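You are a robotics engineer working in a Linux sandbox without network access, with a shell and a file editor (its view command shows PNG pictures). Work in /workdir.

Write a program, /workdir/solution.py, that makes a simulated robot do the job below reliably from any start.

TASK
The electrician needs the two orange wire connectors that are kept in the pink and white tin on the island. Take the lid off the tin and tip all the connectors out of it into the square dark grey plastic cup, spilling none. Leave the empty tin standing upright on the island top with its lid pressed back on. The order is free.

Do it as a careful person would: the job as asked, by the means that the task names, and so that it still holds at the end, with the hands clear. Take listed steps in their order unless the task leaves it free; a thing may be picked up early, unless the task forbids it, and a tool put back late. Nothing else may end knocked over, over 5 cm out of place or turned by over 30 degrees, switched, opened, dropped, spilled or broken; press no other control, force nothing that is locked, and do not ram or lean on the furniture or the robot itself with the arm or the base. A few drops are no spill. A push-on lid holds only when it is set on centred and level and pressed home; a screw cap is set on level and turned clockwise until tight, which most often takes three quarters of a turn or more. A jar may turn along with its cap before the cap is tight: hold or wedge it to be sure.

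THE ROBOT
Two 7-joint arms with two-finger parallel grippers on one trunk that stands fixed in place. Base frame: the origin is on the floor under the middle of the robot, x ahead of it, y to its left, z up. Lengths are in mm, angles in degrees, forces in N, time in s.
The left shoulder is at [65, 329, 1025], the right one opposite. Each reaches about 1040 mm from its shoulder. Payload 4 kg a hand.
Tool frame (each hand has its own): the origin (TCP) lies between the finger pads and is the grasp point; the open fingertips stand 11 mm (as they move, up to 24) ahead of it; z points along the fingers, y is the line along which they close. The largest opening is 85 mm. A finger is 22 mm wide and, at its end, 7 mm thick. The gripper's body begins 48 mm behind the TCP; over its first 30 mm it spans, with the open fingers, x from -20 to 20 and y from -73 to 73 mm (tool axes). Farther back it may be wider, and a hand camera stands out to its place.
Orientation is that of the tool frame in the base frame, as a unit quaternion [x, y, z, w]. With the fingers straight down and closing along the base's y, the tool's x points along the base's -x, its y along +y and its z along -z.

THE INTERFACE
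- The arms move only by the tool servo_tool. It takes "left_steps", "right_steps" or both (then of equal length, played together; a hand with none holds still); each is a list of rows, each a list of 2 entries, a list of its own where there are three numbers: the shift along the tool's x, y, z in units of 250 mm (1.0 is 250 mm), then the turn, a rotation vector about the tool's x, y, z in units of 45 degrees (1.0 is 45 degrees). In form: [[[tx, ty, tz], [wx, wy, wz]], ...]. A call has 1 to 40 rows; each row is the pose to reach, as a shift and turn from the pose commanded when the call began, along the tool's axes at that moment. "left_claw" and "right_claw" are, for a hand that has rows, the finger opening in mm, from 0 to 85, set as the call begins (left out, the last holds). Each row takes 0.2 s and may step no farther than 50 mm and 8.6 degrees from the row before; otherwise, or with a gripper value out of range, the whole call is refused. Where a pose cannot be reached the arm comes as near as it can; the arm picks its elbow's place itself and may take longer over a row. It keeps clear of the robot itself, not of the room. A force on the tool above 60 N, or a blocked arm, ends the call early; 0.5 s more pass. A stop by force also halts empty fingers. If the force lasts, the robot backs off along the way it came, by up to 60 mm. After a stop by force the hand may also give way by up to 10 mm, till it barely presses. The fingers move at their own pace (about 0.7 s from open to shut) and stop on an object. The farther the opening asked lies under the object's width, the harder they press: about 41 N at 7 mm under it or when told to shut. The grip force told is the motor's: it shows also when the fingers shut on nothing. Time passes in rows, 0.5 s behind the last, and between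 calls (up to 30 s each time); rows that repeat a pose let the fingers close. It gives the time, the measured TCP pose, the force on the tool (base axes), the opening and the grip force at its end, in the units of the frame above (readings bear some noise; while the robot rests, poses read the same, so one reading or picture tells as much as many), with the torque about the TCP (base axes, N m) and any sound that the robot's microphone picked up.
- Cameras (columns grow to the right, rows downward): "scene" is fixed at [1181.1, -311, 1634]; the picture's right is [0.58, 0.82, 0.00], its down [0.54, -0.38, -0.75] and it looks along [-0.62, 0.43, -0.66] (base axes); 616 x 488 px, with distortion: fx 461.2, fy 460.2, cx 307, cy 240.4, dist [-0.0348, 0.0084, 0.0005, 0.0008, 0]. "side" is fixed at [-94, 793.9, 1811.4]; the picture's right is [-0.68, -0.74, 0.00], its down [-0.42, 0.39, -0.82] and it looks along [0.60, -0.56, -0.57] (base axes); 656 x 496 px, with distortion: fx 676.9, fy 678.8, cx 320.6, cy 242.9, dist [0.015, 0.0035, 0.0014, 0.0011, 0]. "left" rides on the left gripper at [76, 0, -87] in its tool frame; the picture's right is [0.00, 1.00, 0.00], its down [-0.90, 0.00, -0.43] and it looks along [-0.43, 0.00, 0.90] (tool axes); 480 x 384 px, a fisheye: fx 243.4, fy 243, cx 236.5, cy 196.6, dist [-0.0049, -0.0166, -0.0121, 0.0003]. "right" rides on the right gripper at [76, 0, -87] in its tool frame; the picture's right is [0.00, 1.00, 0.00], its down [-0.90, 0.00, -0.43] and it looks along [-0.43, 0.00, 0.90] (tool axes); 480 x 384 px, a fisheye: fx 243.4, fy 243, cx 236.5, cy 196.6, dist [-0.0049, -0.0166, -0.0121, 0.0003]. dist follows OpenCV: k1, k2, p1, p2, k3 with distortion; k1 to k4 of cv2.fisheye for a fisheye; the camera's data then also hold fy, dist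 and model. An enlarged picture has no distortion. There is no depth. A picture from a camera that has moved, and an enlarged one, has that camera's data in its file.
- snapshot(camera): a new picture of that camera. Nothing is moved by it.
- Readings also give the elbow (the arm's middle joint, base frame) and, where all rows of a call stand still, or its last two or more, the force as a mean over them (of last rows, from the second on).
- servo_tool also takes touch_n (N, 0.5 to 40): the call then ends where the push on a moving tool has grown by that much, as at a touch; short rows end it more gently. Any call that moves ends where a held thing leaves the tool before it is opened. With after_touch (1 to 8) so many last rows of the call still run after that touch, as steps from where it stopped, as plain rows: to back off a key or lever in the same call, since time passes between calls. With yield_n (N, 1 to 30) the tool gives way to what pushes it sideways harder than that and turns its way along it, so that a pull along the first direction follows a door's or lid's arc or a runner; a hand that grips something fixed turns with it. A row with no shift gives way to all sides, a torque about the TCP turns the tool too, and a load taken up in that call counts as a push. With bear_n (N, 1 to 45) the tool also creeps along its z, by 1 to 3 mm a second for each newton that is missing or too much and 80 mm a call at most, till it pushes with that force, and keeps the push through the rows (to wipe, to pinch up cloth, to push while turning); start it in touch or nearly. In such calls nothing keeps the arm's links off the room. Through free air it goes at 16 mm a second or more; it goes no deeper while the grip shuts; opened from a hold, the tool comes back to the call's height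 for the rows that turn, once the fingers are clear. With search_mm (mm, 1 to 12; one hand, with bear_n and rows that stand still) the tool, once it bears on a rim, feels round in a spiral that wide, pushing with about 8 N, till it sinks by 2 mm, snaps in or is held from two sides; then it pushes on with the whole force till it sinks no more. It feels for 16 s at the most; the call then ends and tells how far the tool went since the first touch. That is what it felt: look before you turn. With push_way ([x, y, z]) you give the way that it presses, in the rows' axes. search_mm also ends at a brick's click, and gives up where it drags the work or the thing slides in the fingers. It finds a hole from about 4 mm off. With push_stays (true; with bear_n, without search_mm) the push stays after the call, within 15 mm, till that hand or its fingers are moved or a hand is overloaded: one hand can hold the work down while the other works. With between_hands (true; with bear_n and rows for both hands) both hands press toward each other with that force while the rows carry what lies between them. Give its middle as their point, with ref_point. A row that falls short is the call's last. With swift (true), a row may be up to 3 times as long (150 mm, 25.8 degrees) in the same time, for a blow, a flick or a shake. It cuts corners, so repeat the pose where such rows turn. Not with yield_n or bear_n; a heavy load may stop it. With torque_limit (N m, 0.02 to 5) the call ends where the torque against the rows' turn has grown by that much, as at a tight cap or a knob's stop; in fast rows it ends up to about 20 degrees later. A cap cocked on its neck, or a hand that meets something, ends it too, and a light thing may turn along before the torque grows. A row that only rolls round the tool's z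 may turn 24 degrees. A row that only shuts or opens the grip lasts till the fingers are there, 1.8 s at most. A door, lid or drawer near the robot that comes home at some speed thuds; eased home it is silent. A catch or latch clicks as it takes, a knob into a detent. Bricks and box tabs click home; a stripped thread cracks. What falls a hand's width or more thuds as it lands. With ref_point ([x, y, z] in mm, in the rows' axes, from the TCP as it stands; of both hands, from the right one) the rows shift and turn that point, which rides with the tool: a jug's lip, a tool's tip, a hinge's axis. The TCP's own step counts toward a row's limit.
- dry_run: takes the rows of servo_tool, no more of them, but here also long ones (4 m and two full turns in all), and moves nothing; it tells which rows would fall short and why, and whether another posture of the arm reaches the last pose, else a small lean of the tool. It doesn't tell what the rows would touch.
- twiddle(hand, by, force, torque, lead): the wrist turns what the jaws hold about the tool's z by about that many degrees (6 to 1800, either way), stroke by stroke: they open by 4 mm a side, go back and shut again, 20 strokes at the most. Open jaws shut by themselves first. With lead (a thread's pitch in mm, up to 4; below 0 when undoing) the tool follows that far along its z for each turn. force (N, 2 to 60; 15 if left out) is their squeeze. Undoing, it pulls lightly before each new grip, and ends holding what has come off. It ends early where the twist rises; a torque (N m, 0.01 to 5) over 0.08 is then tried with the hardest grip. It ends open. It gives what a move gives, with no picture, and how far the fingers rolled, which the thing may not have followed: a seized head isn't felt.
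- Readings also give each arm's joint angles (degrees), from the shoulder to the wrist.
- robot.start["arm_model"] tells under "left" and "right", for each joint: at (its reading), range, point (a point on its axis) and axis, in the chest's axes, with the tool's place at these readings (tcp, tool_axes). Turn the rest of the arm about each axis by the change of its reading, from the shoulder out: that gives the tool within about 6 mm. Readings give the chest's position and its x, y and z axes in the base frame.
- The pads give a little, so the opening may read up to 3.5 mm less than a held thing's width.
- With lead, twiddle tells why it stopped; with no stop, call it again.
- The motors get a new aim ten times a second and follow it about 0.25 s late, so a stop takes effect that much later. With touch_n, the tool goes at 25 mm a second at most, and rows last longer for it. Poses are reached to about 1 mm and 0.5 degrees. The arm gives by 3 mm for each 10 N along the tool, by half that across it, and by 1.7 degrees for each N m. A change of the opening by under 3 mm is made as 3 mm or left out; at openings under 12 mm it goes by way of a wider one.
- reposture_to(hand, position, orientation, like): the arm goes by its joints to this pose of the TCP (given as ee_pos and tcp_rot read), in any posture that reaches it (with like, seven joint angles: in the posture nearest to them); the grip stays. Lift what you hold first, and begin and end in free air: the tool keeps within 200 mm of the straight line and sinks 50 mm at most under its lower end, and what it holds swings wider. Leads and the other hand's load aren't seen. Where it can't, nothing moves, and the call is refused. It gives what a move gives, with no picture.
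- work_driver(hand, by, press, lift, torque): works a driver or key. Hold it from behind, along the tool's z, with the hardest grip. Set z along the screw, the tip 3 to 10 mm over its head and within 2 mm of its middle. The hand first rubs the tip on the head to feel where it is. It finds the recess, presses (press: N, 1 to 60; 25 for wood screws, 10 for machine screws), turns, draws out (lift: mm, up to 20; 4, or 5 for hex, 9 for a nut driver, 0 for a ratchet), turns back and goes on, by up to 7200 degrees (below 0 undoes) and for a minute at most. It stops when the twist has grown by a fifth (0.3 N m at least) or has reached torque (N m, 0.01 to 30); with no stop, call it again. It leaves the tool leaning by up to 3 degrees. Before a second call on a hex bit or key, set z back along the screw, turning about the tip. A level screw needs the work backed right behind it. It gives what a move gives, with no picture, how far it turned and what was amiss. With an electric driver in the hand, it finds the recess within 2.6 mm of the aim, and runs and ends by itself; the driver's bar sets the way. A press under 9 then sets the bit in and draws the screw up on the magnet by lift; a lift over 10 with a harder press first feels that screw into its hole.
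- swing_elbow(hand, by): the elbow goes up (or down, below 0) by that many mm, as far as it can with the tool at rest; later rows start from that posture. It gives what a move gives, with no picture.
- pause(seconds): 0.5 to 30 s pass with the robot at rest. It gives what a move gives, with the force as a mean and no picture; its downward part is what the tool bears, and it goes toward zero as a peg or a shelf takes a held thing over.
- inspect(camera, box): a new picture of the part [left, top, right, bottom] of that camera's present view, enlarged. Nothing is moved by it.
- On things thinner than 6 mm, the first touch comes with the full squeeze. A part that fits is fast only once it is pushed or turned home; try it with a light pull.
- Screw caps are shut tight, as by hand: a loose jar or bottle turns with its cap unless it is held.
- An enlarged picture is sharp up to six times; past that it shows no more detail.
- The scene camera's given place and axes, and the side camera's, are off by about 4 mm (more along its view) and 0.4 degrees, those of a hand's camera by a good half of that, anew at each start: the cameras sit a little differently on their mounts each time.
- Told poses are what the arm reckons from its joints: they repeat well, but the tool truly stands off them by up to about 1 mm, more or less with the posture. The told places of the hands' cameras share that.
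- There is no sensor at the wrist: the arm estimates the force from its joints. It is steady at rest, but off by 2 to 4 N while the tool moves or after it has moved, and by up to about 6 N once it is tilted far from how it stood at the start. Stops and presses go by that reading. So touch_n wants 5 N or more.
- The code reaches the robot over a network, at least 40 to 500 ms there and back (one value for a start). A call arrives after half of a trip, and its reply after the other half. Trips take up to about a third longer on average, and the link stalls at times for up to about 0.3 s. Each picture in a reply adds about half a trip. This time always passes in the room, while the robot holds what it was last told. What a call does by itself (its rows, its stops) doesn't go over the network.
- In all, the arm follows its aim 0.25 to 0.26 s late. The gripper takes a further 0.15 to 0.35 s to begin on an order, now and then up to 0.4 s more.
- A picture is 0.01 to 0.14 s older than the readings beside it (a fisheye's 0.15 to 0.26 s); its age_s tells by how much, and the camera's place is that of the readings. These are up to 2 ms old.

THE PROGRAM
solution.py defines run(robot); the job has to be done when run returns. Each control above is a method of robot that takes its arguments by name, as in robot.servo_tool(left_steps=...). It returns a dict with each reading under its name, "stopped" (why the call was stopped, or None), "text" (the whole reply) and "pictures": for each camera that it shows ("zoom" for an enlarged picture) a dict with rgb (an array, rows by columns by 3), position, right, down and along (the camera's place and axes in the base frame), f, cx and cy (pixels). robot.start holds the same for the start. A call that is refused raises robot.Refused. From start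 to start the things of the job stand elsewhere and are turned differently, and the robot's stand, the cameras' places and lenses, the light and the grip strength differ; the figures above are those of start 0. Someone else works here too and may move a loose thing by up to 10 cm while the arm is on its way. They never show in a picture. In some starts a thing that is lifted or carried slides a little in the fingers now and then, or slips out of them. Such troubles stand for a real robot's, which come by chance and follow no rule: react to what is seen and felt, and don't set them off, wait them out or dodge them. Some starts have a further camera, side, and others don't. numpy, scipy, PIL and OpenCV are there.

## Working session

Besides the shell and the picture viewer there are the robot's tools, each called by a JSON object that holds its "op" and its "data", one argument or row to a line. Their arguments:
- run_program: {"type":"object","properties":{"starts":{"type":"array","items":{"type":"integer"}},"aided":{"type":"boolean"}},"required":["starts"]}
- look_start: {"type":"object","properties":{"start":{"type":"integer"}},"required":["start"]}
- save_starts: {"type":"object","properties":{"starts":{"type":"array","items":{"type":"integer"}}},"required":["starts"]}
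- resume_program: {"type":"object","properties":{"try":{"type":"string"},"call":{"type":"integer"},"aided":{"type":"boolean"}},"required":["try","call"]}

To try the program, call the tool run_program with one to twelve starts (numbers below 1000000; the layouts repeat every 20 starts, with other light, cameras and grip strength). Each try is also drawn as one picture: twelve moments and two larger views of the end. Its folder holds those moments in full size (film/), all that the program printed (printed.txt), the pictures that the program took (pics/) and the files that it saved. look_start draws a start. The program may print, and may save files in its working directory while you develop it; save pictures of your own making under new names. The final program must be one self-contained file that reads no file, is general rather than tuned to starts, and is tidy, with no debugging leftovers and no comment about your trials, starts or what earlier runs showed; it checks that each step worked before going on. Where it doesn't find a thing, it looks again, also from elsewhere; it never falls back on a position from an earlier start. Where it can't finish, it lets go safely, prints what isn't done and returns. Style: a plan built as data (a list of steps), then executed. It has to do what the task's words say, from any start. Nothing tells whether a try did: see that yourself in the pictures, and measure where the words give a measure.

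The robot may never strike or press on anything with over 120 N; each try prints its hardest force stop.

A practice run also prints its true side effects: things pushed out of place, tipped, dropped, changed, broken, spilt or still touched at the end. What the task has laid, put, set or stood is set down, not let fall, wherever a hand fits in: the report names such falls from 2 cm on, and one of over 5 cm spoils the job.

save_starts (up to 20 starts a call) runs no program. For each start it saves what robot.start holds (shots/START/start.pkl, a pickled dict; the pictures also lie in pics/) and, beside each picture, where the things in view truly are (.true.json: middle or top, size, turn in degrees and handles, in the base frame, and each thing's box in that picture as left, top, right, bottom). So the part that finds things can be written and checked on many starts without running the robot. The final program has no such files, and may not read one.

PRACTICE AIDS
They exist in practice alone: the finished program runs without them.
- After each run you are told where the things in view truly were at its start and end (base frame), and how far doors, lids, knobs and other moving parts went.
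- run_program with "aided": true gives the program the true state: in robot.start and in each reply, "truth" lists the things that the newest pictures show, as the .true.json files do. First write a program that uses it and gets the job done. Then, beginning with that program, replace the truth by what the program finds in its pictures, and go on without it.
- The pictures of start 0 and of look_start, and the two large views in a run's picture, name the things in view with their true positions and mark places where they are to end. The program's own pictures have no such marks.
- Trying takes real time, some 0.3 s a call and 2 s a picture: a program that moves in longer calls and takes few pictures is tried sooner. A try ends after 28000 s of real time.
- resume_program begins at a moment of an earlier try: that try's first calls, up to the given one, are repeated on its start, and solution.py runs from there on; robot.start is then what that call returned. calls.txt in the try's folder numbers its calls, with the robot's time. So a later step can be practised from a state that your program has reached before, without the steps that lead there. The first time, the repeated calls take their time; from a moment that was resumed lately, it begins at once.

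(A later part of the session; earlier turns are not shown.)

{"op": "run_program", "data": {
  "starts": [122,123,124,126,128,130,131,133,134,135,137,139],
  "aided": true
}}

```text
start 122: the program ran to its end; ended at 248 s after 134 calls; force stops 0; side effects: none; picture: runs/013_start122/film.png
truly, at the start (base frame, mm): tea tin middle [572.0, 160.0, 946.0], turned 90.0 degrees; parts cup middle [804.0, 39.0, 932.0], turned 48.0 degrees; island top top [1000.0, -50.0, 890.0], turned 90.0 degrees; lid middle [572.0, 160.0, 997.0], turned 90.0 degrees; fitting list middle [575.0, -145.0, 893.0], its own corners [[662.0, 8.0, 893.0], [448.0, -22.0, 893.0], [487.0, -298.0, 893.0], [701.0, -268.0, 893.0]], 100% lying open; clipboard middle [577.0, -163.0, 896.0], turned -172.0 degrees
truly, at the end (base frame, mm): tea tin middle [573.0, 161.0, 946.0], turned 90.0 degrees; parts cup middle [804.0, 40.0, 932.0], turned 48.0 degrees; wire connector middle [828.0, 39.0, 906.0], turned -177.0 degrees; island top top [1000.0, -50.0, 890.0], turned 90.0 degrees; lid middle [573.0, 161.0, 997.0], turned 90.0 degrees; glue bottle middle [688.0, 378.0, 982.0], turned 55.0 degrees; first clipboard clip middle [597.0, -304.0, 908.0], turned to -0.0 degrees (shut 0.0, open 30.0); clipboard middle [577.0, -163.0, 896.0], turned -172.0 degrees; fitting list middle [575.0, -145.0, 893.0], its own corners [[662.0, 8.0, 893.0], [448.0, -22.0, 893.0], [487.0, -298.0, 893.0], [701.0, -268.0, 893.0]], 100% lying open; tape measure middle [793.0, 389.0, 929.0], turned 80.0 degrees; island pan unit upper drawer middle [648.0, 223.0, 775.0], slid to 0.0 (shut 0.0, open 454.0)
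truly, parts that move: first clipboard clip turns from 0 (shut) to 30 (open) degrees: -0 at the start, -0 to -0 on the way, -0 at the end; red tape measure hook slides from 0 (shut) to 75 (open) mm: -0 at the start, -0 to -0 on the way, -0 at the end; island pan unit upper drawer slides from 0 (shut) to 454 (open) mm: 0 at the start, 0 to 0 on the way, 0 at the end; island pan unit centre drawer slides from 0 (shut) to 454 (open) mm: 0 at the start, 0 to 0 on the way, 0 at the end; island linen unit upper drawer slides from 0 (shut) to 454 (open) mm: 0 at the start, 0 to 0 on the way, 0 at the end; yellow tape measure hook slides from 0 (shut) to 75 (open) mm: -0 at the start, -0 to -0 on the way, -0 at the end
Done: the connectors are in the cup and the empty tin stands shut.

start 123: the program ran to its end; ended at 234 s after 130 calls; force stops 0; side effects: tea tin tipped; picture: runs/013_start123/film.png
truly, at the start (base frame, mm): tea tin middle [630.0, 282.0, 946.0], turned 90.0 degrees; parts cup middle [905.0, 295.0, 932.0], turned 12.0 degrees; island top top [1000.0, -50.0, 890.0], turned 90.0 degrees; fitting list middle [575.0, -145.0, 893.0], its own corners [[662.0, 8.0, 893.0], [448.0, -22.0, 893.0], [487.0, -298.0, 893.0], [701.0, -268.0, 893.0]], 100% lying open; clipboard middle [577.0, -163.0, 896.0], turned -172.0 degrees
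truly, at the end (base frame, mm): tea tin middle [675.0, 189.0, 927.0], turned -134.0 degrees; parts cup middle [905.0, 295.0, 932.0], turned 12.0 degrees; wire connector middle [906.0, 278.0, 900.0], turned 10.0 degrees; wire connector middle [937.0, 283.0, 900.0], turned 173.0 degrees; island top top [1000.0, -50.0, 890.0], turned 90.0 degrees; glue bottle middle [688.0, 377.0, 982.0], turned 55.0 degrees; first clipboard clip middle [597.0, -304.0, 908.0], turned to -0.0 degrees (shut 0.0, open 30.0); lid middle [553.0, 394.0, 899.0], turned 90.0 degrees; tape measure middle [793.0, 389.0, 929.0], turned 80.0 degrees; clipboard middle [577.0, -163.0, 896.0], turned -172.0 degrees; fitting list middle [575.0, -145.0, 893.0], its own corners [[662.0, 8.0, 893.0], [448.0, -22.0, 893.0], [487.0, -298.0, 893.0], [701.0, -268.0, 893.0]], 100% lying open; red tape measure hook middle [797.0, 410.0, 901.0], slid to -0.0 (shut 0.0, open 75.0); island pan unit upper drawer middle [648.0, 222.0, 775.0], slid to 0.0 (shut 0.0, open 454.0)
truly, parts that move: first clipboard clip turns from 0 (shut) to 30 (open) degrees: -0 at the start, -0 to -0 on the way, -0 at the end; red tape measure hook slides from 0 (shut) to 75 (open) mm: -0 at the start, -0 to -0 on the way, -0 at the end; island pan unit upper drawer slides from 0 (shut) to 454 (open) mm: 0 at the start, 0 to 0 on the way, 0 at the end; island pan unit centre drawer slides from 0 (shut) to 454 (open) mm: 0 at the start, 0 to 0 on the way, 0 at the end; island linen unit upper drawer slides from 0 (shut) to 454 (open) mm: 0 at the start, 0 to 0 on the way, 0 at the end
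Could not tip the connectors into the cup: stopped in row 33 (left hand): the held thing left the tool; the commanded pose is now the measured one
Could not press the lid home: the shut tin is not where it was
Could not press the lid home: the shut tin is not where it was
Could not press the lid home: the shut tin is not where it was
Could not press the lid home: the shut tin is not where it was
Could not press the lid home: the shut tin is not where it was
Could not press the lid home: the shut tin is not where it was
Not done: find the tin and its lid; press the lid home

start 124: the program ran to its end; ended at 255 s after 143 calls; force stops 0; side effects: none; picture: runs/013_start124/film.png
truly, at the start (base frame, mm): tea tin middle [554.0, 160.0, 946.0], turned 90.0 degrees; parts cup middle [816.0, 142.0, 932.0], turned 107.0 degrees; island top top [1000.0, -50.0, 890.0], turned 90.0 degrees; lid middle [554.0, 160.0, 997.0], turned 90.0 degrees; fitting list middle [575.0, -145.0, 893.0], its own corners [[662.0, 8.0, 893.0], [448.0, -22.0, 893.0], [487.0, -298.0, 893.0], [701.0, -268.0, 893.0]], 100% lying open; clipboard middle [577.0, -163.0, 896.0], turned -172.0 degrees; first clipboard clip middle [597.0, -304.0, 908.0], turned to -0.0 degrees (shut 0.0, open 30.0)
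truly, at the end (base frame, mm): tea tin middle [553.0, 160.0, 946.0], turned 90.0 degrees; parts cup middle [816.0, 142.0, 932.0], turned 107.0 degrees; island top top [1000.0, -50.0, 890.0], turned 90.0 degrees; lid middle [553.0, 160.0, 997.0], turned 90.0 degrees; first clipboard clip middle [597.0, -304.0, 908.0], turned to -0.0 degrees (shut 0.0, open 30.0); clipboard middle [577.0, -163.0, 896.0], turned -172.0 degrees; glue bottle middle [688.0, 377.0, 982.0], turned 55.0 degrees; fitting list middle [575.0, -145.0, 893.0], its own corners [[662.0, 8.0, 893.0], [448.0, -22.0, 893.0], [487.0, -298.0, 893.0], [701.0, -268.0, 893.0]], 100% lying open
truly, parts that move: first clipboard clip turns from 0 (shut) to 30 (open) degrees: -0 at the start, -0 to -0 on the way, -0 at the end; island pan unit upper drawer slides from 0 (shut) to 454 (open) mm: 0 at the start, 0 to 0 on the way, 0 at the end; red tape measure hook slides from 0 (shut) to 75 (open) mm: -0 at the start, -0 to -0 on the way, -0 at the end; island pan unit centre drawer slides from 0 (shut) to 454 (open) mm: 0 at the start, 0 to 0 on the way, 0 at the end; island linen unit upper drawer slides from 0 (shut) to 454 (open) mm: 0 at the start, 0 to 0 on the way, 0 at the end; yellow tape measure hook slides from 0 (shut) to 75 (open) mm: -0 at the start, -0 to -0 on the way, -0 at the end
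Could not take the lid off: stopped in row 15 (left hand): the held thing left the tool; the commanded pose is now the measured one
Done: the connectors are in the cup and the empty tin stands shut.

start 126: the program ran to its end; ended at 249 s after 141 calls; force stops 0; side effects: none; picture: runs/013_start126/film.png
truly, at the start (base frame, mm): tea tin middle [630.0, 277.0, 946.0], turned 90.0 degrees; parts cup middle [881.0, 105.0, 932.0], turned 22.0 degrees; island top top [1000.0, -50.0, 890.0], turned 90.0 degrees; fitting list middle [575.0, -145.0, 893.0], its own corners [[662.0, 8.0, 893.0], [448.0, -22.0, 893.0], [487.0, -298.0, 893.0], [701.0, -268.0, 893.0]], 100% lying open; clipboard middle [577.0, -163.0, 896.0], turned -172.0 degrees; lid middle [630.0, 277.0, 997.0], turned 90.0 degrees
truly, at the end (base frame, mm): tea tin middle [631.0, 277.0, 946.0], turned 89.0 degrees; parts cup middle [881.0, 105.0, 932.0], turned 22.0 degrees; island top top [1000.0, -50.0, 890.0], turned 90.0 degrees; lid middle [631.0, 277.0, 997.0], turned 90.0 degrees; glue bottle middle [688.0, 378.0, 982.0], turned 55.0 degrees; first clipboard clip middle [597.0, -304.0, 908.0], turned to -0.0 degrees (shut 0.0, open 30.0); tape measure middle [793.0, 389.0, 929.0], turned 80.0 degrees; clipboard middle [577.0, -163.0, 896.0], turned -172.0 degrees; fitting list middle [575.0, -145.0, 893.0], its own corners [[662.0, 8.0, 893.0], [448.0, -22.0, 893.0], [487.0, -298.0, 893.0], [701.0, -268.0, 893.0]], 100% lying open; island pan unit upper drawer middle [648.0, 223.0, 775.0], slid to 0.0 (shut 0.0, open 454.0)
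truly, parts that move: first clipboard clip turns from 0 (shut) to 30 (open) degrees: -0 at the start, -0 to -0 on the way, -0 at the end; island pan unit upper drawer slides from 0 (shut) to 454 (open) mm: 0 at the start, 0 to 0 on the way, 0 at the end; island pan unit centre drawer slides from 0 (shut) to 454 (open) mm: 0 at the start, 0 to 0 on the way, 0 at the end; island linen unit upper drawer slides from 0 (shut) to 454 (open) mm: 0 at the start, 0 to 0 on the way, 0 at the end; yellow tape measure hook slides from 0 (shut) to 75 (open) mm: -0 at the start, -0 to -0 on the way, -0 at the end; red tape measure hook slides from 0 (shut) to 75 (open) mm: -0 at the start, -0 to -0 on the way, -0 at the end
Done: the connectors are in the cup and the empty tin stands shut.

start 128: the program ran to its end; ended at 258 s after 137 calls; force stops 0; side effects: none; picture: runs/013_start128/film.png
truly, at the start (base frame, mm): tea tin middle [579.0, 210.0, 946.0], turned 90.0 degrees; parts cup middle [742.0, 154.0, 932.0], turned -112.0 degrees; island top top [1000.0, 0.0, 890.0], turned 90.0 degrees; lid middle [579.0, 210.0, 997.0], turned 90.0 degrees; fitting list middle [575.0, -95.0, 893.0], its own corners [[662.0, 58.0, 893.0], [448.0, 28.0, 893.0], [487.0, -248.0, 893.0], [701.0, -218.0, 893.0]], 100% lying open; clipboard middle [577.0, -113.0, 896.0], turned -172.0 degrees; first clipboard clip middle [597.0, -254.0, 908.0], turned to -0.0 degrees (shut 0.0, open 30.0)
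truly, at the end (base frame, mm): tea tin middle [580.0, 212.0, 946.0], turned 90.0 degrees; parts cup middle [742.0, 154.0, 932.0], turned -112.0 degrees; wire connector middle [737.0, 181.0, 900.0], turned -98.0 degrees; wire connector middle [770.0, 174.0, 900.0], turned 66.0 degrees; island top top [1000.0, 0.0, 890.0], turned 90.0 degrees; lid middle [580.0, 212.0, 997.0], turned 90.0 degrees; glue bottle middle [688.0, 427.0, 982.0], turned 55.0 degrees; first clipboard clip middle [597.0, -254.0, 908.0], turned to -0.0 degrees (shut 0.0, open 30.0); clipboard middle [577.0, -113.0, 896.0], turned -172.0 degrees; fitting list middle [575.0, -95.0, 893.0], its own corners [[662.0, 58.0, 893.0], [448.0, 28.0, 893.0], [487.0, -248.0, 893.0], [701.0, -218.0, 893.0]], 100% lying open; tape measure middle [793.0, 439.0, 929.0], turned 80.0 degrees; island pan unit upper drawer middle [648.0, 272.0, 775.0], slid to 0.0 (shut 0.0, open 454.0)
truly, parts that move: first clipboard clip turns from 0 (shut) to 30 (open) degrees: -0 at the start, -0 to -0 on the way, -0 at the end; red tape measure hook slides from 0 (shut) to 75 (open) mm: -0 at the start, -0 to -0 on the way, -0 at the end; island pan unit upper drawer slides from 0 (shut) to 454 (open) mm: 0 at the start, 0 to 0 on the way, 0 at the end; yellow tape measure hook slides from 0 (shut) to 75 (open) mm: -0 at the start, -0 to -0 on the way, -0 at the end; island pan unit centre drawer slides from 0 (shut) to 454 (open) mm: 0 at the start, 0 to 0 on the way, 0 at the end; island linen unit upper drawer slides from 0 (shut) to 454 (open) mm: 0 at the start, 0 to 0 on the way, 0 at the end
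Done: the connectors are in the cup and the empty tin stands shut.

start 130: the program ran to its end; ended at 261 s after 133 calls; force stops 0; side effects: none; picture: runs/013_start130/film.png
truly, at the start (base frame, mm): tea tin middle [565.0, 160.0, 946.0], turned 90.0 degrees; parts cup middle [722.0, 237.0, 932.0], turned 46.0 degrees; island top top [1000.0, -50.0, 890.0], turned 90.0 degrees; lid middle [565.0, 160.0, 997.0], turned 90.0 degrees; fitting list middle [575.0, -145.0, 893.0], its own corners [[662.0, 8.0, 893.0], [448.0, -22.0, 893.0], [487.0, -298.0, 893.0], [701.0, -268.0, 893.0]], 100% lying open; clipboard middle [577.0, -163.0, 896.0], turned -172.0 degrees; first clipboard clip middle [597.0, -304.0, 908.0], turned to -0.0 degrees (shut 0.0, open 30.0)
truly, at the end (base frame, mm): tea tin middle [567.0, 161.0, 946.0], turned 90.0 degrees; parts cup middle [722.0, 237.0, 932.0], turned 46.0 degrees; wire connector middle [747.0, 264.0, 900.0], turned 43.0 degrees; island top top [1000.0, -50.0, 890.0], turned 90.0 degrees; lid middle [567.0, 161.0, 997.0], turned 90.0 degrees; glue bottle middle [688.0, 378.0, 982.0], turned 55.0 degrees; first clipboard clip middle [597.0, -304.0, 908.0], turned to -0.0 degrees (shut 0.0, open 30.0); clipboard middle [577.0, -163.0, 896.0], turned -172.0 degrees; fitting list middle [575.0, -145.0, 893.0], its own corners [[662.0, 8.0, 893.0], [448.0, -22.0, 893.0], [487.0, -298.0, 893.0], [701.0, -268.0, 893.0]], 100% lying open; tape measure middle [793.0, 389.0, 929.0], turned 80.0 degrees; island pan unit upper drawer middle [648.0, 223.0, 775.0], slid to 0.0 (shut 0.0, open 454.0)
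truly, parts that move: first clipboard clip turns from 0 (shut) to 30 (open) degrees: -0 at the start, -0 to -0 on the way, -0 at the end; red tape measure hook slides from 0 (shut) to 75 (open) mm: -0 at the start, -0 to -0 on the way, -0 at the end; island pan unit upper drawer slides from 0 (shut) to 454 (open) mm: 0 at the start, 0 to 0 on the way, 0 at the end; island pan unit centre drawer slides from 0 (shut) to 454 (open) mm: 0 at the start, 0 to 0 on the way, 0 at the end
Done: the connectors are in the cup and the empty tin stands shut.

start 131: the program ran to its end; ended at 266 s after 138 calls; force stops 0; side effects: none; picture: runs/013_start131/film.png
truly, at the start (base frame, mm): tea tin middle [630.0, 111.0, 946.0], turned 90.0 degrees; parts cup middle [797.0, 223.0, 932.0], turned 75.0 degrees; island top top [1000.0, -50.0, 890.0], turned 90.0 degrees; lid middle [630.0, 111.0, 997.0], turned 90.0 degrees; fitting list middle [575.0, -145.0, 893.0], its own corners [[662.0, 8.0, 893.0], [448.0, -22.0, 893.0], [487.0, -298.0, 893.0], [701.0, -268.0, 893.0]], 100% lying open; clipboard middle [577.0, -163.0, 896.0], turned -172.0 degrees; first clipboard clip middle [597.0, -304.0, 908.0], turned to -0.0 degrees (shut 0.0, open 30.0)
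truly, at the end (base frame, mm): tea tin middle [632.0, 111.0, 946.0], turned 89.0 degrees; parts cup middle [796.0, 223.0, 932.0], turned 75.0 degrees; wire connector middle [813.0, 220.0, 900.0], turned -128.0 degrees; island top top [1000.0, -50.0, 890.0], turned 90.0 degrees; lid middle [631.0, 111.0, 998.0], turned 89.0 degrees; first clipboard clip middle [597.0, -304.0, 908.0], turned to -0.0 degrees (shut 0.0, open 30.0); glue bottle middle [688.0, 377.0, 982.0], turned 55.0 degrees; clipboard middle [577.0, -163.0, 896.0], turned -172.0 degrees; fitting list middle [575.0, -145.0, 893.0], its own corners [[662.0, 8.0, 893.0], [448.0, -22.0, 893.0], [487.0, -298.0, 893.0], [701.0, -268.0, 893.0]], 100% lying open; tape measure middle [793.0, 389.0, 929.0], turned 80.0 degrees; island pan unit upper drawer middle [648.0, 222.0, 775.0], slid to 0.0 (shut 0.0, open 454.0)
truly, parts that move: first clipboard clip turns from 0 (shut) to 30 (open) degrees: -0 at the start, -0 to -0 on the way, -0 at the end; red tape measure hook slides from 0 (shut) to 75 (open) mm: -0 at the start, -0 to -0 on the way, -0 at the end; island pan unit upper drawer slides from 0 (shut) to 454 (open) mm: 0 at the start, 0 to 0 on the way, 0 at the end; yellow tape measure hook slides from 0 (shut) to 75 (open) mm: -0 at the start, -0 to -0 on the way, -0 at the end; island cutlery unit upper drawer slides from 0 (shut) to 454 (open) mm: 0 at the start, 0 to 0 on the way, 0 at the end; island pan unit centre drawer slides from 0 (shut) to 454 (open) mm: 0 at the start, 0 to 0 on the way, 0 at the end
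Done: the connectors are in the cup and the empty tin stands shut.

start 133: the program ran to its end; ended at 256 s after 133 calls; force stops 0; side effects: none; picture: runs/013_start133/film.png
truly, at the start (base frame, mm): tea tin middle [682.0, 210.0, 946.0], turned 90.0 degrees; parts cup middle [855.0, 270.0, 932.0], turned -138.0 degrees; island top top [1000.0, 0.0, 890.0], turned 90.0 degrees; fitting list middle [575.0, -95.0, 893.0], its own corners [[662.0, 58.0, 893.0], [448.0, 28.0, 893.0], [487.0, -248.0, 893.0], [701.0, -218.0, 893.0]], 100% lying open; clipboard middle [577.0, -113.0, 896.0], turned -172.0 degrees; lid middle [682.0, 210.0, 997.0], turned 90.0 degrees; first clipboard clip middle [597.0, -254.0, 908.0], turned to -0.0 degrees (shut 0.0, open 30.0)
truly, at the end (base frame, mm): tea tin middle [685.0, 211.0, 946.0], turned 89.0 degrees; parts cup middle [855.0, 270.0, 932.0], turned -138.0 degrees; wire connector middle [833.0, 248.0, 900.0], turned 156.0 degrees; island top top [1000.0, 0.0, 890.0], turned 90.0 degrees; lid middle [684.0, 210.0, 998.0], turned 89.0 degrees; glue bottle middle [688.0, 427.0, 982.0], turned 55.0 degrees; first clipboard clip middle [597.0, -254.0, 908.0], turned to -0.0 degrees (shut 0.0, open 30.0); tape measure middle [793.0, 439.0, 929.0], turned 80.0 degrees; clipboard middle [577.0, -113.0, 896.0], turned -172.0 degrees; fitting list middle [575.0, -95.0, 893.0], its own corners [[662.0, 58.0, 893.0], [448.0, 28.0, 893.0], [487.0, -248.0, 893.0], [701.0, -218.0, 893.0]], 100% lying open; red tape measure hook middle [797.0, 460.0, 901.0], slid to -0.0 (shut 0.0, open 75.0); island pan unit upper drawer middle [648.0, 272.0, 775.0], slid to 0.0 (shut 0.0, open 454.0)
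truly, parts that move: first clipboard clip turns from 0 (shut) to 30 (open) degrees: -0 at the start, -0 to -0 on the way, -0 at the end; red tape measure hook slides from 0 (shut) to 75 (open) mm: -0 at the start, -0 to -0 on the way, -0 at the end; island pan unit upper drawer slides from 0 (shut) to 454 (open) mm: 0 at the start, 0 to 0 on the way, 0 at the end; yellow tape measure hook slides from 0 (shut) to 75 (open) mm: -0 at the start, -0 to -0 on the way, -0 at the end; island pan unit centre drawer slides from 0 (shut) to 454 (open) mm: 0 at the start, 0 to 0 on the way, 0 at the end
Done: the connectors are in the cup and the empty tin stands shut.

start 134: the program ran to its end; ended at 232 s after 138 calls; force stops 0; side effects: none; picture: runs/013_start134/film.png
truly, at the start (base frame, mm): tea tin middle [630.0, 110.0, 946.0], turned 90.0 degrees; parts cup middle [818.0, 194.0, 932.0], turned 120.0 degrees; island top top [1000.0, -50.0, 890.0], turned 90.0 degrees; lid middle [630.0, 110.0, 997.0], turned 90.0 degrees; fitting list middle [575.0, -145.0, 893.0], its own corners [[662.0, 8.0, 893.0], [448.0, -22.0, 893.0], [487.0, -298.0, 893.0], [701.0, -268.0, 893.0]], 100% lying open; clipboard middle [577.0, -163.0, 896.0], turned -172.0 degrees
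truly, at the end (base frame, mm): tea tin middle [632.0, 109.0, 946.0], turned 90.0 degrees; parts cup middle [818.0, 194.0, 932.0], turned 120.0 degrees; wire connector middle [831.0, 167.0, 900.0], turned -72.0 degrees; wire connector middle [835.0, 214.0, 900.0], turned -23.0 degrees; island top top [1000.0, -50.0, 890.0], turned 90.0 degrees; lid middle [632.0, 109.0, 997.0], turned 90.0 degrees; first clipboard clip middle [597.0, -304.0, 908.0], turned to -0.0 degrees (shut 0.0, open 30.0); glue bottle middle [688.0, 377.0, 982.0], turned 55.0 degrees; clipboard middle [577.0, -163.0, 896.0], turned -172.0 degrees; fitting list middle [575.0, -145.0, 893.0], its own corners [[662.0, 8.0, 893.0], [448.0, -22.0, 893.0], [487.0, -298.0, 893.0], [701.0, -268.0, 893.0]], 100% lying open; tape measure middle [793.0, 389.0, 929.0], turned 80.0 degrees; island pan unit upper drawer middle [648.0, 222.0, 775.0], slid to 0.0 (shut 0.0, open 454.0)
truly, parts that move: first clipboard clip turns from 0 (shut) to 30 (open) degrees: -0 at the start, -0 to -0 on the way, -0 at the end; island pan unit upper drawer slides from 0 (shut) to 454 (open) mm: 0 at the start, 0 to 0 on the way, 0 at the end; yellow tape measure hook slides from 0 (shut) to 75 (open) mm: -0 at the start, -0 to -0 on the way, -0 at the end; island cutlery unit upper drawer slides from 0 (shut) to 454 (open) mm: 0 at the start, 0 to 0 on the way, 0 at the end; island pan unit centre drawer slides from 0 (shut) to 454 (open) mm: 0 at the start, 0 to 0 on the way, 0 at the end
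Done: the connectors are in the cup and the empty tin stands shut.

start 135: the program ran to its end; ended at 330 s after 193 calls; force stops 0; side effects: none; picture: runs/013_start135/film.png
truly, at the start (base frame, mm): tea tin middle [588.0, 160.0, 946.0], turned 90.0 degrees; parts cup middle [899.0, 110.0, 932.0], turned -153.0 degrees; island top top [1000.0, -50.0, 890.0], turned 90.0 degrees; lid middle [588.0, 160.0, 997.0], turned 90.0 degrees; fitting list middle [575.0, -145.0, 893.0], its own corners [[662.0, 8.0, 893.0], [448.0, -22.0, 893.0], [487.0, -298.0, 893.0], [701.0, -268.0, 893.0]], 100% lying open; clipboard middle [577.0, -163.0, 896.0], turned -172.0 degrees; first clipboard clip middle [597.0, -304.0, 908.0], turned to -0.0 degrees (shut 0.0, open 30.0)
truly, at the end (base frame, mm): tea tin middle [606.0, 152.0, 946.0], turned 72.0 degrees; parts cup middle [899.0, 110.0, 932.0], turned -153.0 degrees; wire connector middle [893.0, 136.0, 900.0], turned 60.0 degrees; wire connector middle [938.0, 96.0, 900.0], turned 109.0 degrees; island top top [1000.0, -50.0, 890.0], turned 90.0 degrees; lid middle [606.0, 152.0, 997.0], turned 72.0 degrees; glue bottle middle [688.0, 377.0, 982.0], turned 55.0 degrees; first clipboard clip middle [597.0, -304.0, 908.0], turned to -0.0 degrees (shut 0.0, open 30.0); clipboard middle [577.0, -163.0, 896.0], turned -172.0 degrees; fitting list middle [575.0, -145.0, 893.0], its own corners [[662.0, 8.0, 893.0], [448.0, -22.0, 893.0], [487.0, -298.0, 893.0], [701.0, -268.0, 893.0]], 100% lying open; tape measure middle [793.0, 389.0, 929.0], turned 80.0 degrees
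truly, parts that move: first clipboard clip turns from 0 (shut) to 30 (open) degrees: -0 at the start, -0 to -0 on the way, -0 at the end; red tape measure hook slides from 0 (shut) to 75 (open) mm: -0 at the start, -0 to -0 on the way, -0 at the end; island pan unit upper drawer slides from 0 (shut) to 454 (open) mm: 0 at the start, 0 to 0 on the way, 0 at the end; island pan unit centre drawer slides from 0 (shut) to 454 (open) mm: 0 at the start, 0 to 0 on the way, 0 at the end; island linen unit upper drawer slides from 0 (shut) to 454 (open) mm: 0 at the start, 0 to 0 on the way, 0 at the end; yellow tape measure hook slides from 0 (shut) to 75 (open) mm: -0 at the start, -0 to -0 on the way, -0 at the end
Could not take the lid off: reposture_to was refused: it found no way there; nothing moved
Could not take the lid off: reposture_to was refused: it found no way there; nothing moved
Could not tip the connectors into the cup: stopped in row 8 (left hand): the held thing left the tool; the commanded pose is now the measured one
Done: the connectors are in the cup and the empty tin stands shut.

start 137: the program ran to its end; ended at 254 s after 139 calls; force stops 0; side effects: none; picture: runs/013_start137/film.png
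truly, at the start (base frame, mm): tea tin middle [630.0, 204.0, 946.0], turned 90.0 degrees; parts cup middle [810.0, 163.0, 932.0], turned 32.0 degrees; island top top [1000.0, -100.0, 890.0], turned 90.0 degrees; lid middle [630.0, 204.0, 997.0], turned 90.0 degrees; fitting list middle [575.0, -195.0, 893.0], its own corners [[662.0, -42.0, 893.0], [448.0, -72.0, 893.0], [487.0, -348.0, 893.0], [701.0, -318.0, 893.0]], 100% lying open
truly, at the end (base frame, mm): tea tin middle [632.0, 204.0, 946.0], turned 90.0 degrees; parts cup middle [810.0, 163.0, 932.0], turned 32.0 degrees; wire connector middle [775.0, 176.0, 900.0], turned 41.0 degrees; wire connector middle [808.0, 136.0, 900.0], turned -126.0 degrees; island top top [1000.0, -100.0, 890.0], turned 90.0 degrees; lid middle [632.0, 204.0, 997.0], turned 89.0 degrees; glue bottle middle [688.0, 328.0, 982.0], turned 55.0 degrees; tape measure middle [793.0, 339.0, 929.0], turned 80.0 degrees; clipboard middle [577.0, -213.0, 896.0], turned -172.0 degrees; first clipboard clip middle [597.0, -354.0, 908.0], turned to -0.0 degrees (shut 0.0, open 30.0); fitting list middle [575.0, -195.0, 893.0], its own corners [[662.0, -42.0, 893.0], [448.0, -72.0, 893.0], [487.0, -348.0, 893.0], [701.0, -318.0, 893.0]], 100% lying open; red tape measure hook middle [797.0, 360.0, 901.0], slid to -0.0 (shut 0.0, open 75.0); island pan unit upper drawer middle [648.0, 173.0, 775.0], slid to 0.0 (shut 0.0, open 454.0)
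truly, parts that move: first clipboard clip turns from 0 (shut) to 30 (open) degrees: -0 at the start, -0 to -0 on the way, -0 at the end; red tape measure hook slides from 0 (shut) to 75 (open) mm: -0 at the start, -0 to -0 on the way, -0 at the end; island pan unit upper drawer slides from 0 (shut) to 454 (open) mm: 0 at the start, 0 to 0 on the way, 0 at the end; island pan unit centre drawer slides from 0 (shut) to 454 (open) mm: 0 at the start, 0 to 0 on the way, 0 at the end; island linen unit upper drawer slides from 0 (shut) to 454 (open) mm: 0 at the start, 0 to 0 on the way, 0 at the end
Done: the connectors are in the cup and the empty tin stands shut.

start 139: the program ran to its end; ended at 284 s after 134 calls; force stops 0; side effects: none; picture: runs/013_start139/film.png
truly, at the start (base frame, mm): tea tin middle [583.0, 210.0, 946.0], turned 90.0 degrees; parts cup middle [847.0, 286.0, 932.0], turned -151.0 degrees; island top top [1000.0, 0.0, 890.0], turned 90.0 degrees; lid middle [583.0, 210.0, 997.0], turned 90.0 degrees; fitting list middle [575.0, -95.0, 893.0], its own corners [[662.0, 58.0, 893.0], [448.0, 28.0, 893.0], [487.0, -248.0, 893.0], [701.0, -218.0, 893.0]], 100% lying open; clipboard middle [577.0, -113.0, 896.0], turned -172.0 degrees; first clipboard clip middle [597.0, -254.0, 908.0], turned to -0.0 degrees (shut 0.0, open 30.0)
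truly, at the end (base frame, mm): tea tin middle [584.0, 211.0, 946.0], turned 89.0 degrees; parts cup middle [847.0, 286.0, 932.0], turned -151.0 degrees; wire connector middle [829.0, 307.0, 900.0], turned -117.0 degrees; island top top [1000.0, 0.0, 890.0], turned 90.0 degrees; lid middle [584.0, 211.0, 997.0], turned 89.0 degrees; glue bottle middle [688.0, 428.0, 982.0], turned 55.0 degrees; first clipboard clip middle [597.0, -254.0, 908.0], turned to -0.0 degrees (shut 0.0, open 30.0); clipboard middle [577.0, -113.0, 896.0], turned -172.0 degrees; fitting list middle [575.0, -95.0, 893.0], its own corners [[662.0, 58.0, 893.0], [448.0, 28.0, 893.0], [487.0, -248.0, 893.0], [701.0, -218.0, 893.0]], 100% lying open; tape measure middle [793.0, 439.0, 929.0], turned 80.0 degrees; island pan unit upper drawer middle [648.0, 273.0, 775.0], slid to 0.0 (shut 0.0, open 454.0)
truly, parts that move: first clipboard clip turns from 0 (shut) to 30 (open) degrees: -0 at the start, -0 to -0 on the way, -0 at the end; red tape measure hook slides from 0 (shut) to 75 (open) mm: -0 at the start, -0 to -0 on the way, -0 at the end; island pan unit upper drawer slides from 0 (shut) to 454 (open) mm: 0 at the start, 0 to 0 on the way, 0 at the end; yellow tape measure hook slides from 0 (shut) to 75 (open) mm: -0 at the start, -0 to -0 on the way, -0 at the end; island pan unit centre drawer slides from 0 (shut) to 454 (open) mm: 0 at the start, 0 to 0 on the way, 0 at the end; island linen unit upper drawer slides from 0 (shut) to 454 (open) mm: 0 at the start, 0 to 0 on the way, 0 at the end
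Done: the connectors are in the cup and the empty tin stands shut.
```

```bash
cd /workdir; ls; ls dev src; wc -l src/*; python dev/summ.py 013
```

```text
__pycache__
build.sh
dev
pics
runs
shots
solution.py
src
start0
dev:
ba.py
base.py
cam.py
devlog.py
ed.py
kin.py
lg.sh
lib.py
m1.png
m2.png
mock.py
montage.py
qs.sh
recs.py
room.py
show.py
showrec.py
stub.py
summ.py
survey_probe.py
t1.py
t10.py
t11.py
t12.py
t13.py
t14.py
t15.py
t16.py
t17.py
t18.py
t19.py
t2.py
t20.py
t3.py
t4.py
t5.py
t6.py
t7.py
t8.py
t9.py
vis.py

src:
1_geometry.py
2_outlines.py
2_scene.py
3_rig.py
4_room.py
5_job.py
6_plan.py
  254 src/1_geometry.py
  166 src/2_outlines.py
   85 src/2_scene.py
  140 src/3_rig.py
  102 src/4_room.py
  496 src/5_job.py
   48 src/6_plan.py
 1291 total
013_start122 | q sh95 cu73 op100 li100 | pad -2.17 | cost ste-1.3 lay3.0 pou0.0 tak0.8 | rep0 | none0 | or 0.0,0.0265 | slides 
      pull_:pop empty:thud set_lid@1001.9 press:snap
013_start123 | q sh55 cu70 op95 | pad 1.15 | cost ste1.2 lay10.0 pou8.2 | rep0 | none7 | or 0.0 | slides 
      pull_:pop empty:thud stand:thud stand_t@1164.3!): the held thing left the tool; the comma **the held thing left the tool; the commanded pose i **the shut tin is not where it was **the shut tin is not where it was **the shut tin is not where it was **the shut tin is not where it was **the shut tin is not where it was **the shut tin is not where it was **find the tin and its lid; press the lid home
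013_start124 | q sh95 op98 li100 cu78 | pad 0.97 | cost ste-1.3 lay2.8 pou0.0 tak0.8 | rep0 | none0 | or 0.0,0.0241 | slides op[-1,0,-7] op[3,0,-8] li[0,0,-6]
      pull_:pop lay_l:thud lay_lid@982.7!): the held thing left the tool; the comma **the held thing left the tool; the commanded pose i empty:thud set_lid@1007.5 press:snap
013_start126 | q sh100 cu68 op97 li100 | pad -0.03 | cost ste0.2 lay12.5 pou4.4 tak5.1 | rep0 | none0 | or 0.0,0.0433 | slides op[2,-1,6]
      pull_:pop set_lid@1002.4 press:snap
013_start128 | q sh98 cu73 op87 li100 | pad -0.92 | cost ste-0.6 lay3.0 pou0.3 tak0.8 | rep1 | none0 | or 0.0,0.0672 | slides 
      pull_:pop empty:thud,thud set_lid@1001.9 press:snap
013_start130 | q sh93 cu72 op95 li98 | pad -2.12 | cost ste-1.3 lay2.2 pou4.4 tak0.7 | rep1 | none0 | or 0.0,0.0359 | slides 
      pull_:pop set_lid@1001.9 press:snap
013_start131 | q sh98 cu78 op90 li100 | pad 0.34 | cost ste0.8 lay1.6 pou4.0 tak0.3 | rep0 | none0 | or 0.0,0.0318 | slides op[-3,0,-5]
      pull_:pop empty:thud set_lid@1002.0 press:snap
013_start133 | q sh95 cu72 op97 li98 | pad 0.46 | cost ste1.8 lay1.6 pou0.8 tak1.3 | rep0 | none0 | or 0.0,0.0154 | slides 
      pull_:pop empty:thud set_lid@1001.2 press:snap
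013_start134 | q sh97 cu72 op98 li100 | pad 2.7 | cost ste0.8 lay1.5 pou0.1 tak0.3 | rep0 | none0 | or 0.0,0.0651 | slides 
      pull_:pop empty:thud set_lid@1002.3 press:snap
013_start135 | q sh90 cu70 op92 li100 | pad -1.09 | cost ste-1.0 ste-1.0 ste-1.0 lay5.5 pou6.5 pou1.9 tak0.8 | rep2 | none0 | or 0.0,0.0667 | slides op[3,0,-5] op[5,0,-3] op[5,0,-2]
      **it found no way there; nothing moved **it found no way there; nothing moved pull_:pop empty_t@1056.7!: the held thing left the tool; the comman **the held thing left the tool; the commanded pose i empty:thud set_lid@1001.1 press:snap
013_start137 | q sh98 cu67 op93 li100 | pad 1.53 | cost ste-1.4 lay7.1 pou4.5 tak2.7 | rep0 | none0 | or 0.0,0.0241 | slides 
      pull_:pop empty:thud,thud set_lid@1001.9 press:snap
013_start139 | q sh98 cu62 op100 li100 | pad 1.31 | cost ste-1.3 lay3.9 pou3.1 tak0.8 | rep2 | none0 | or 0.0,0.0317 | slides op[2,0,-6]
      pull_:pop set_lid@1001.7 press:snap
```

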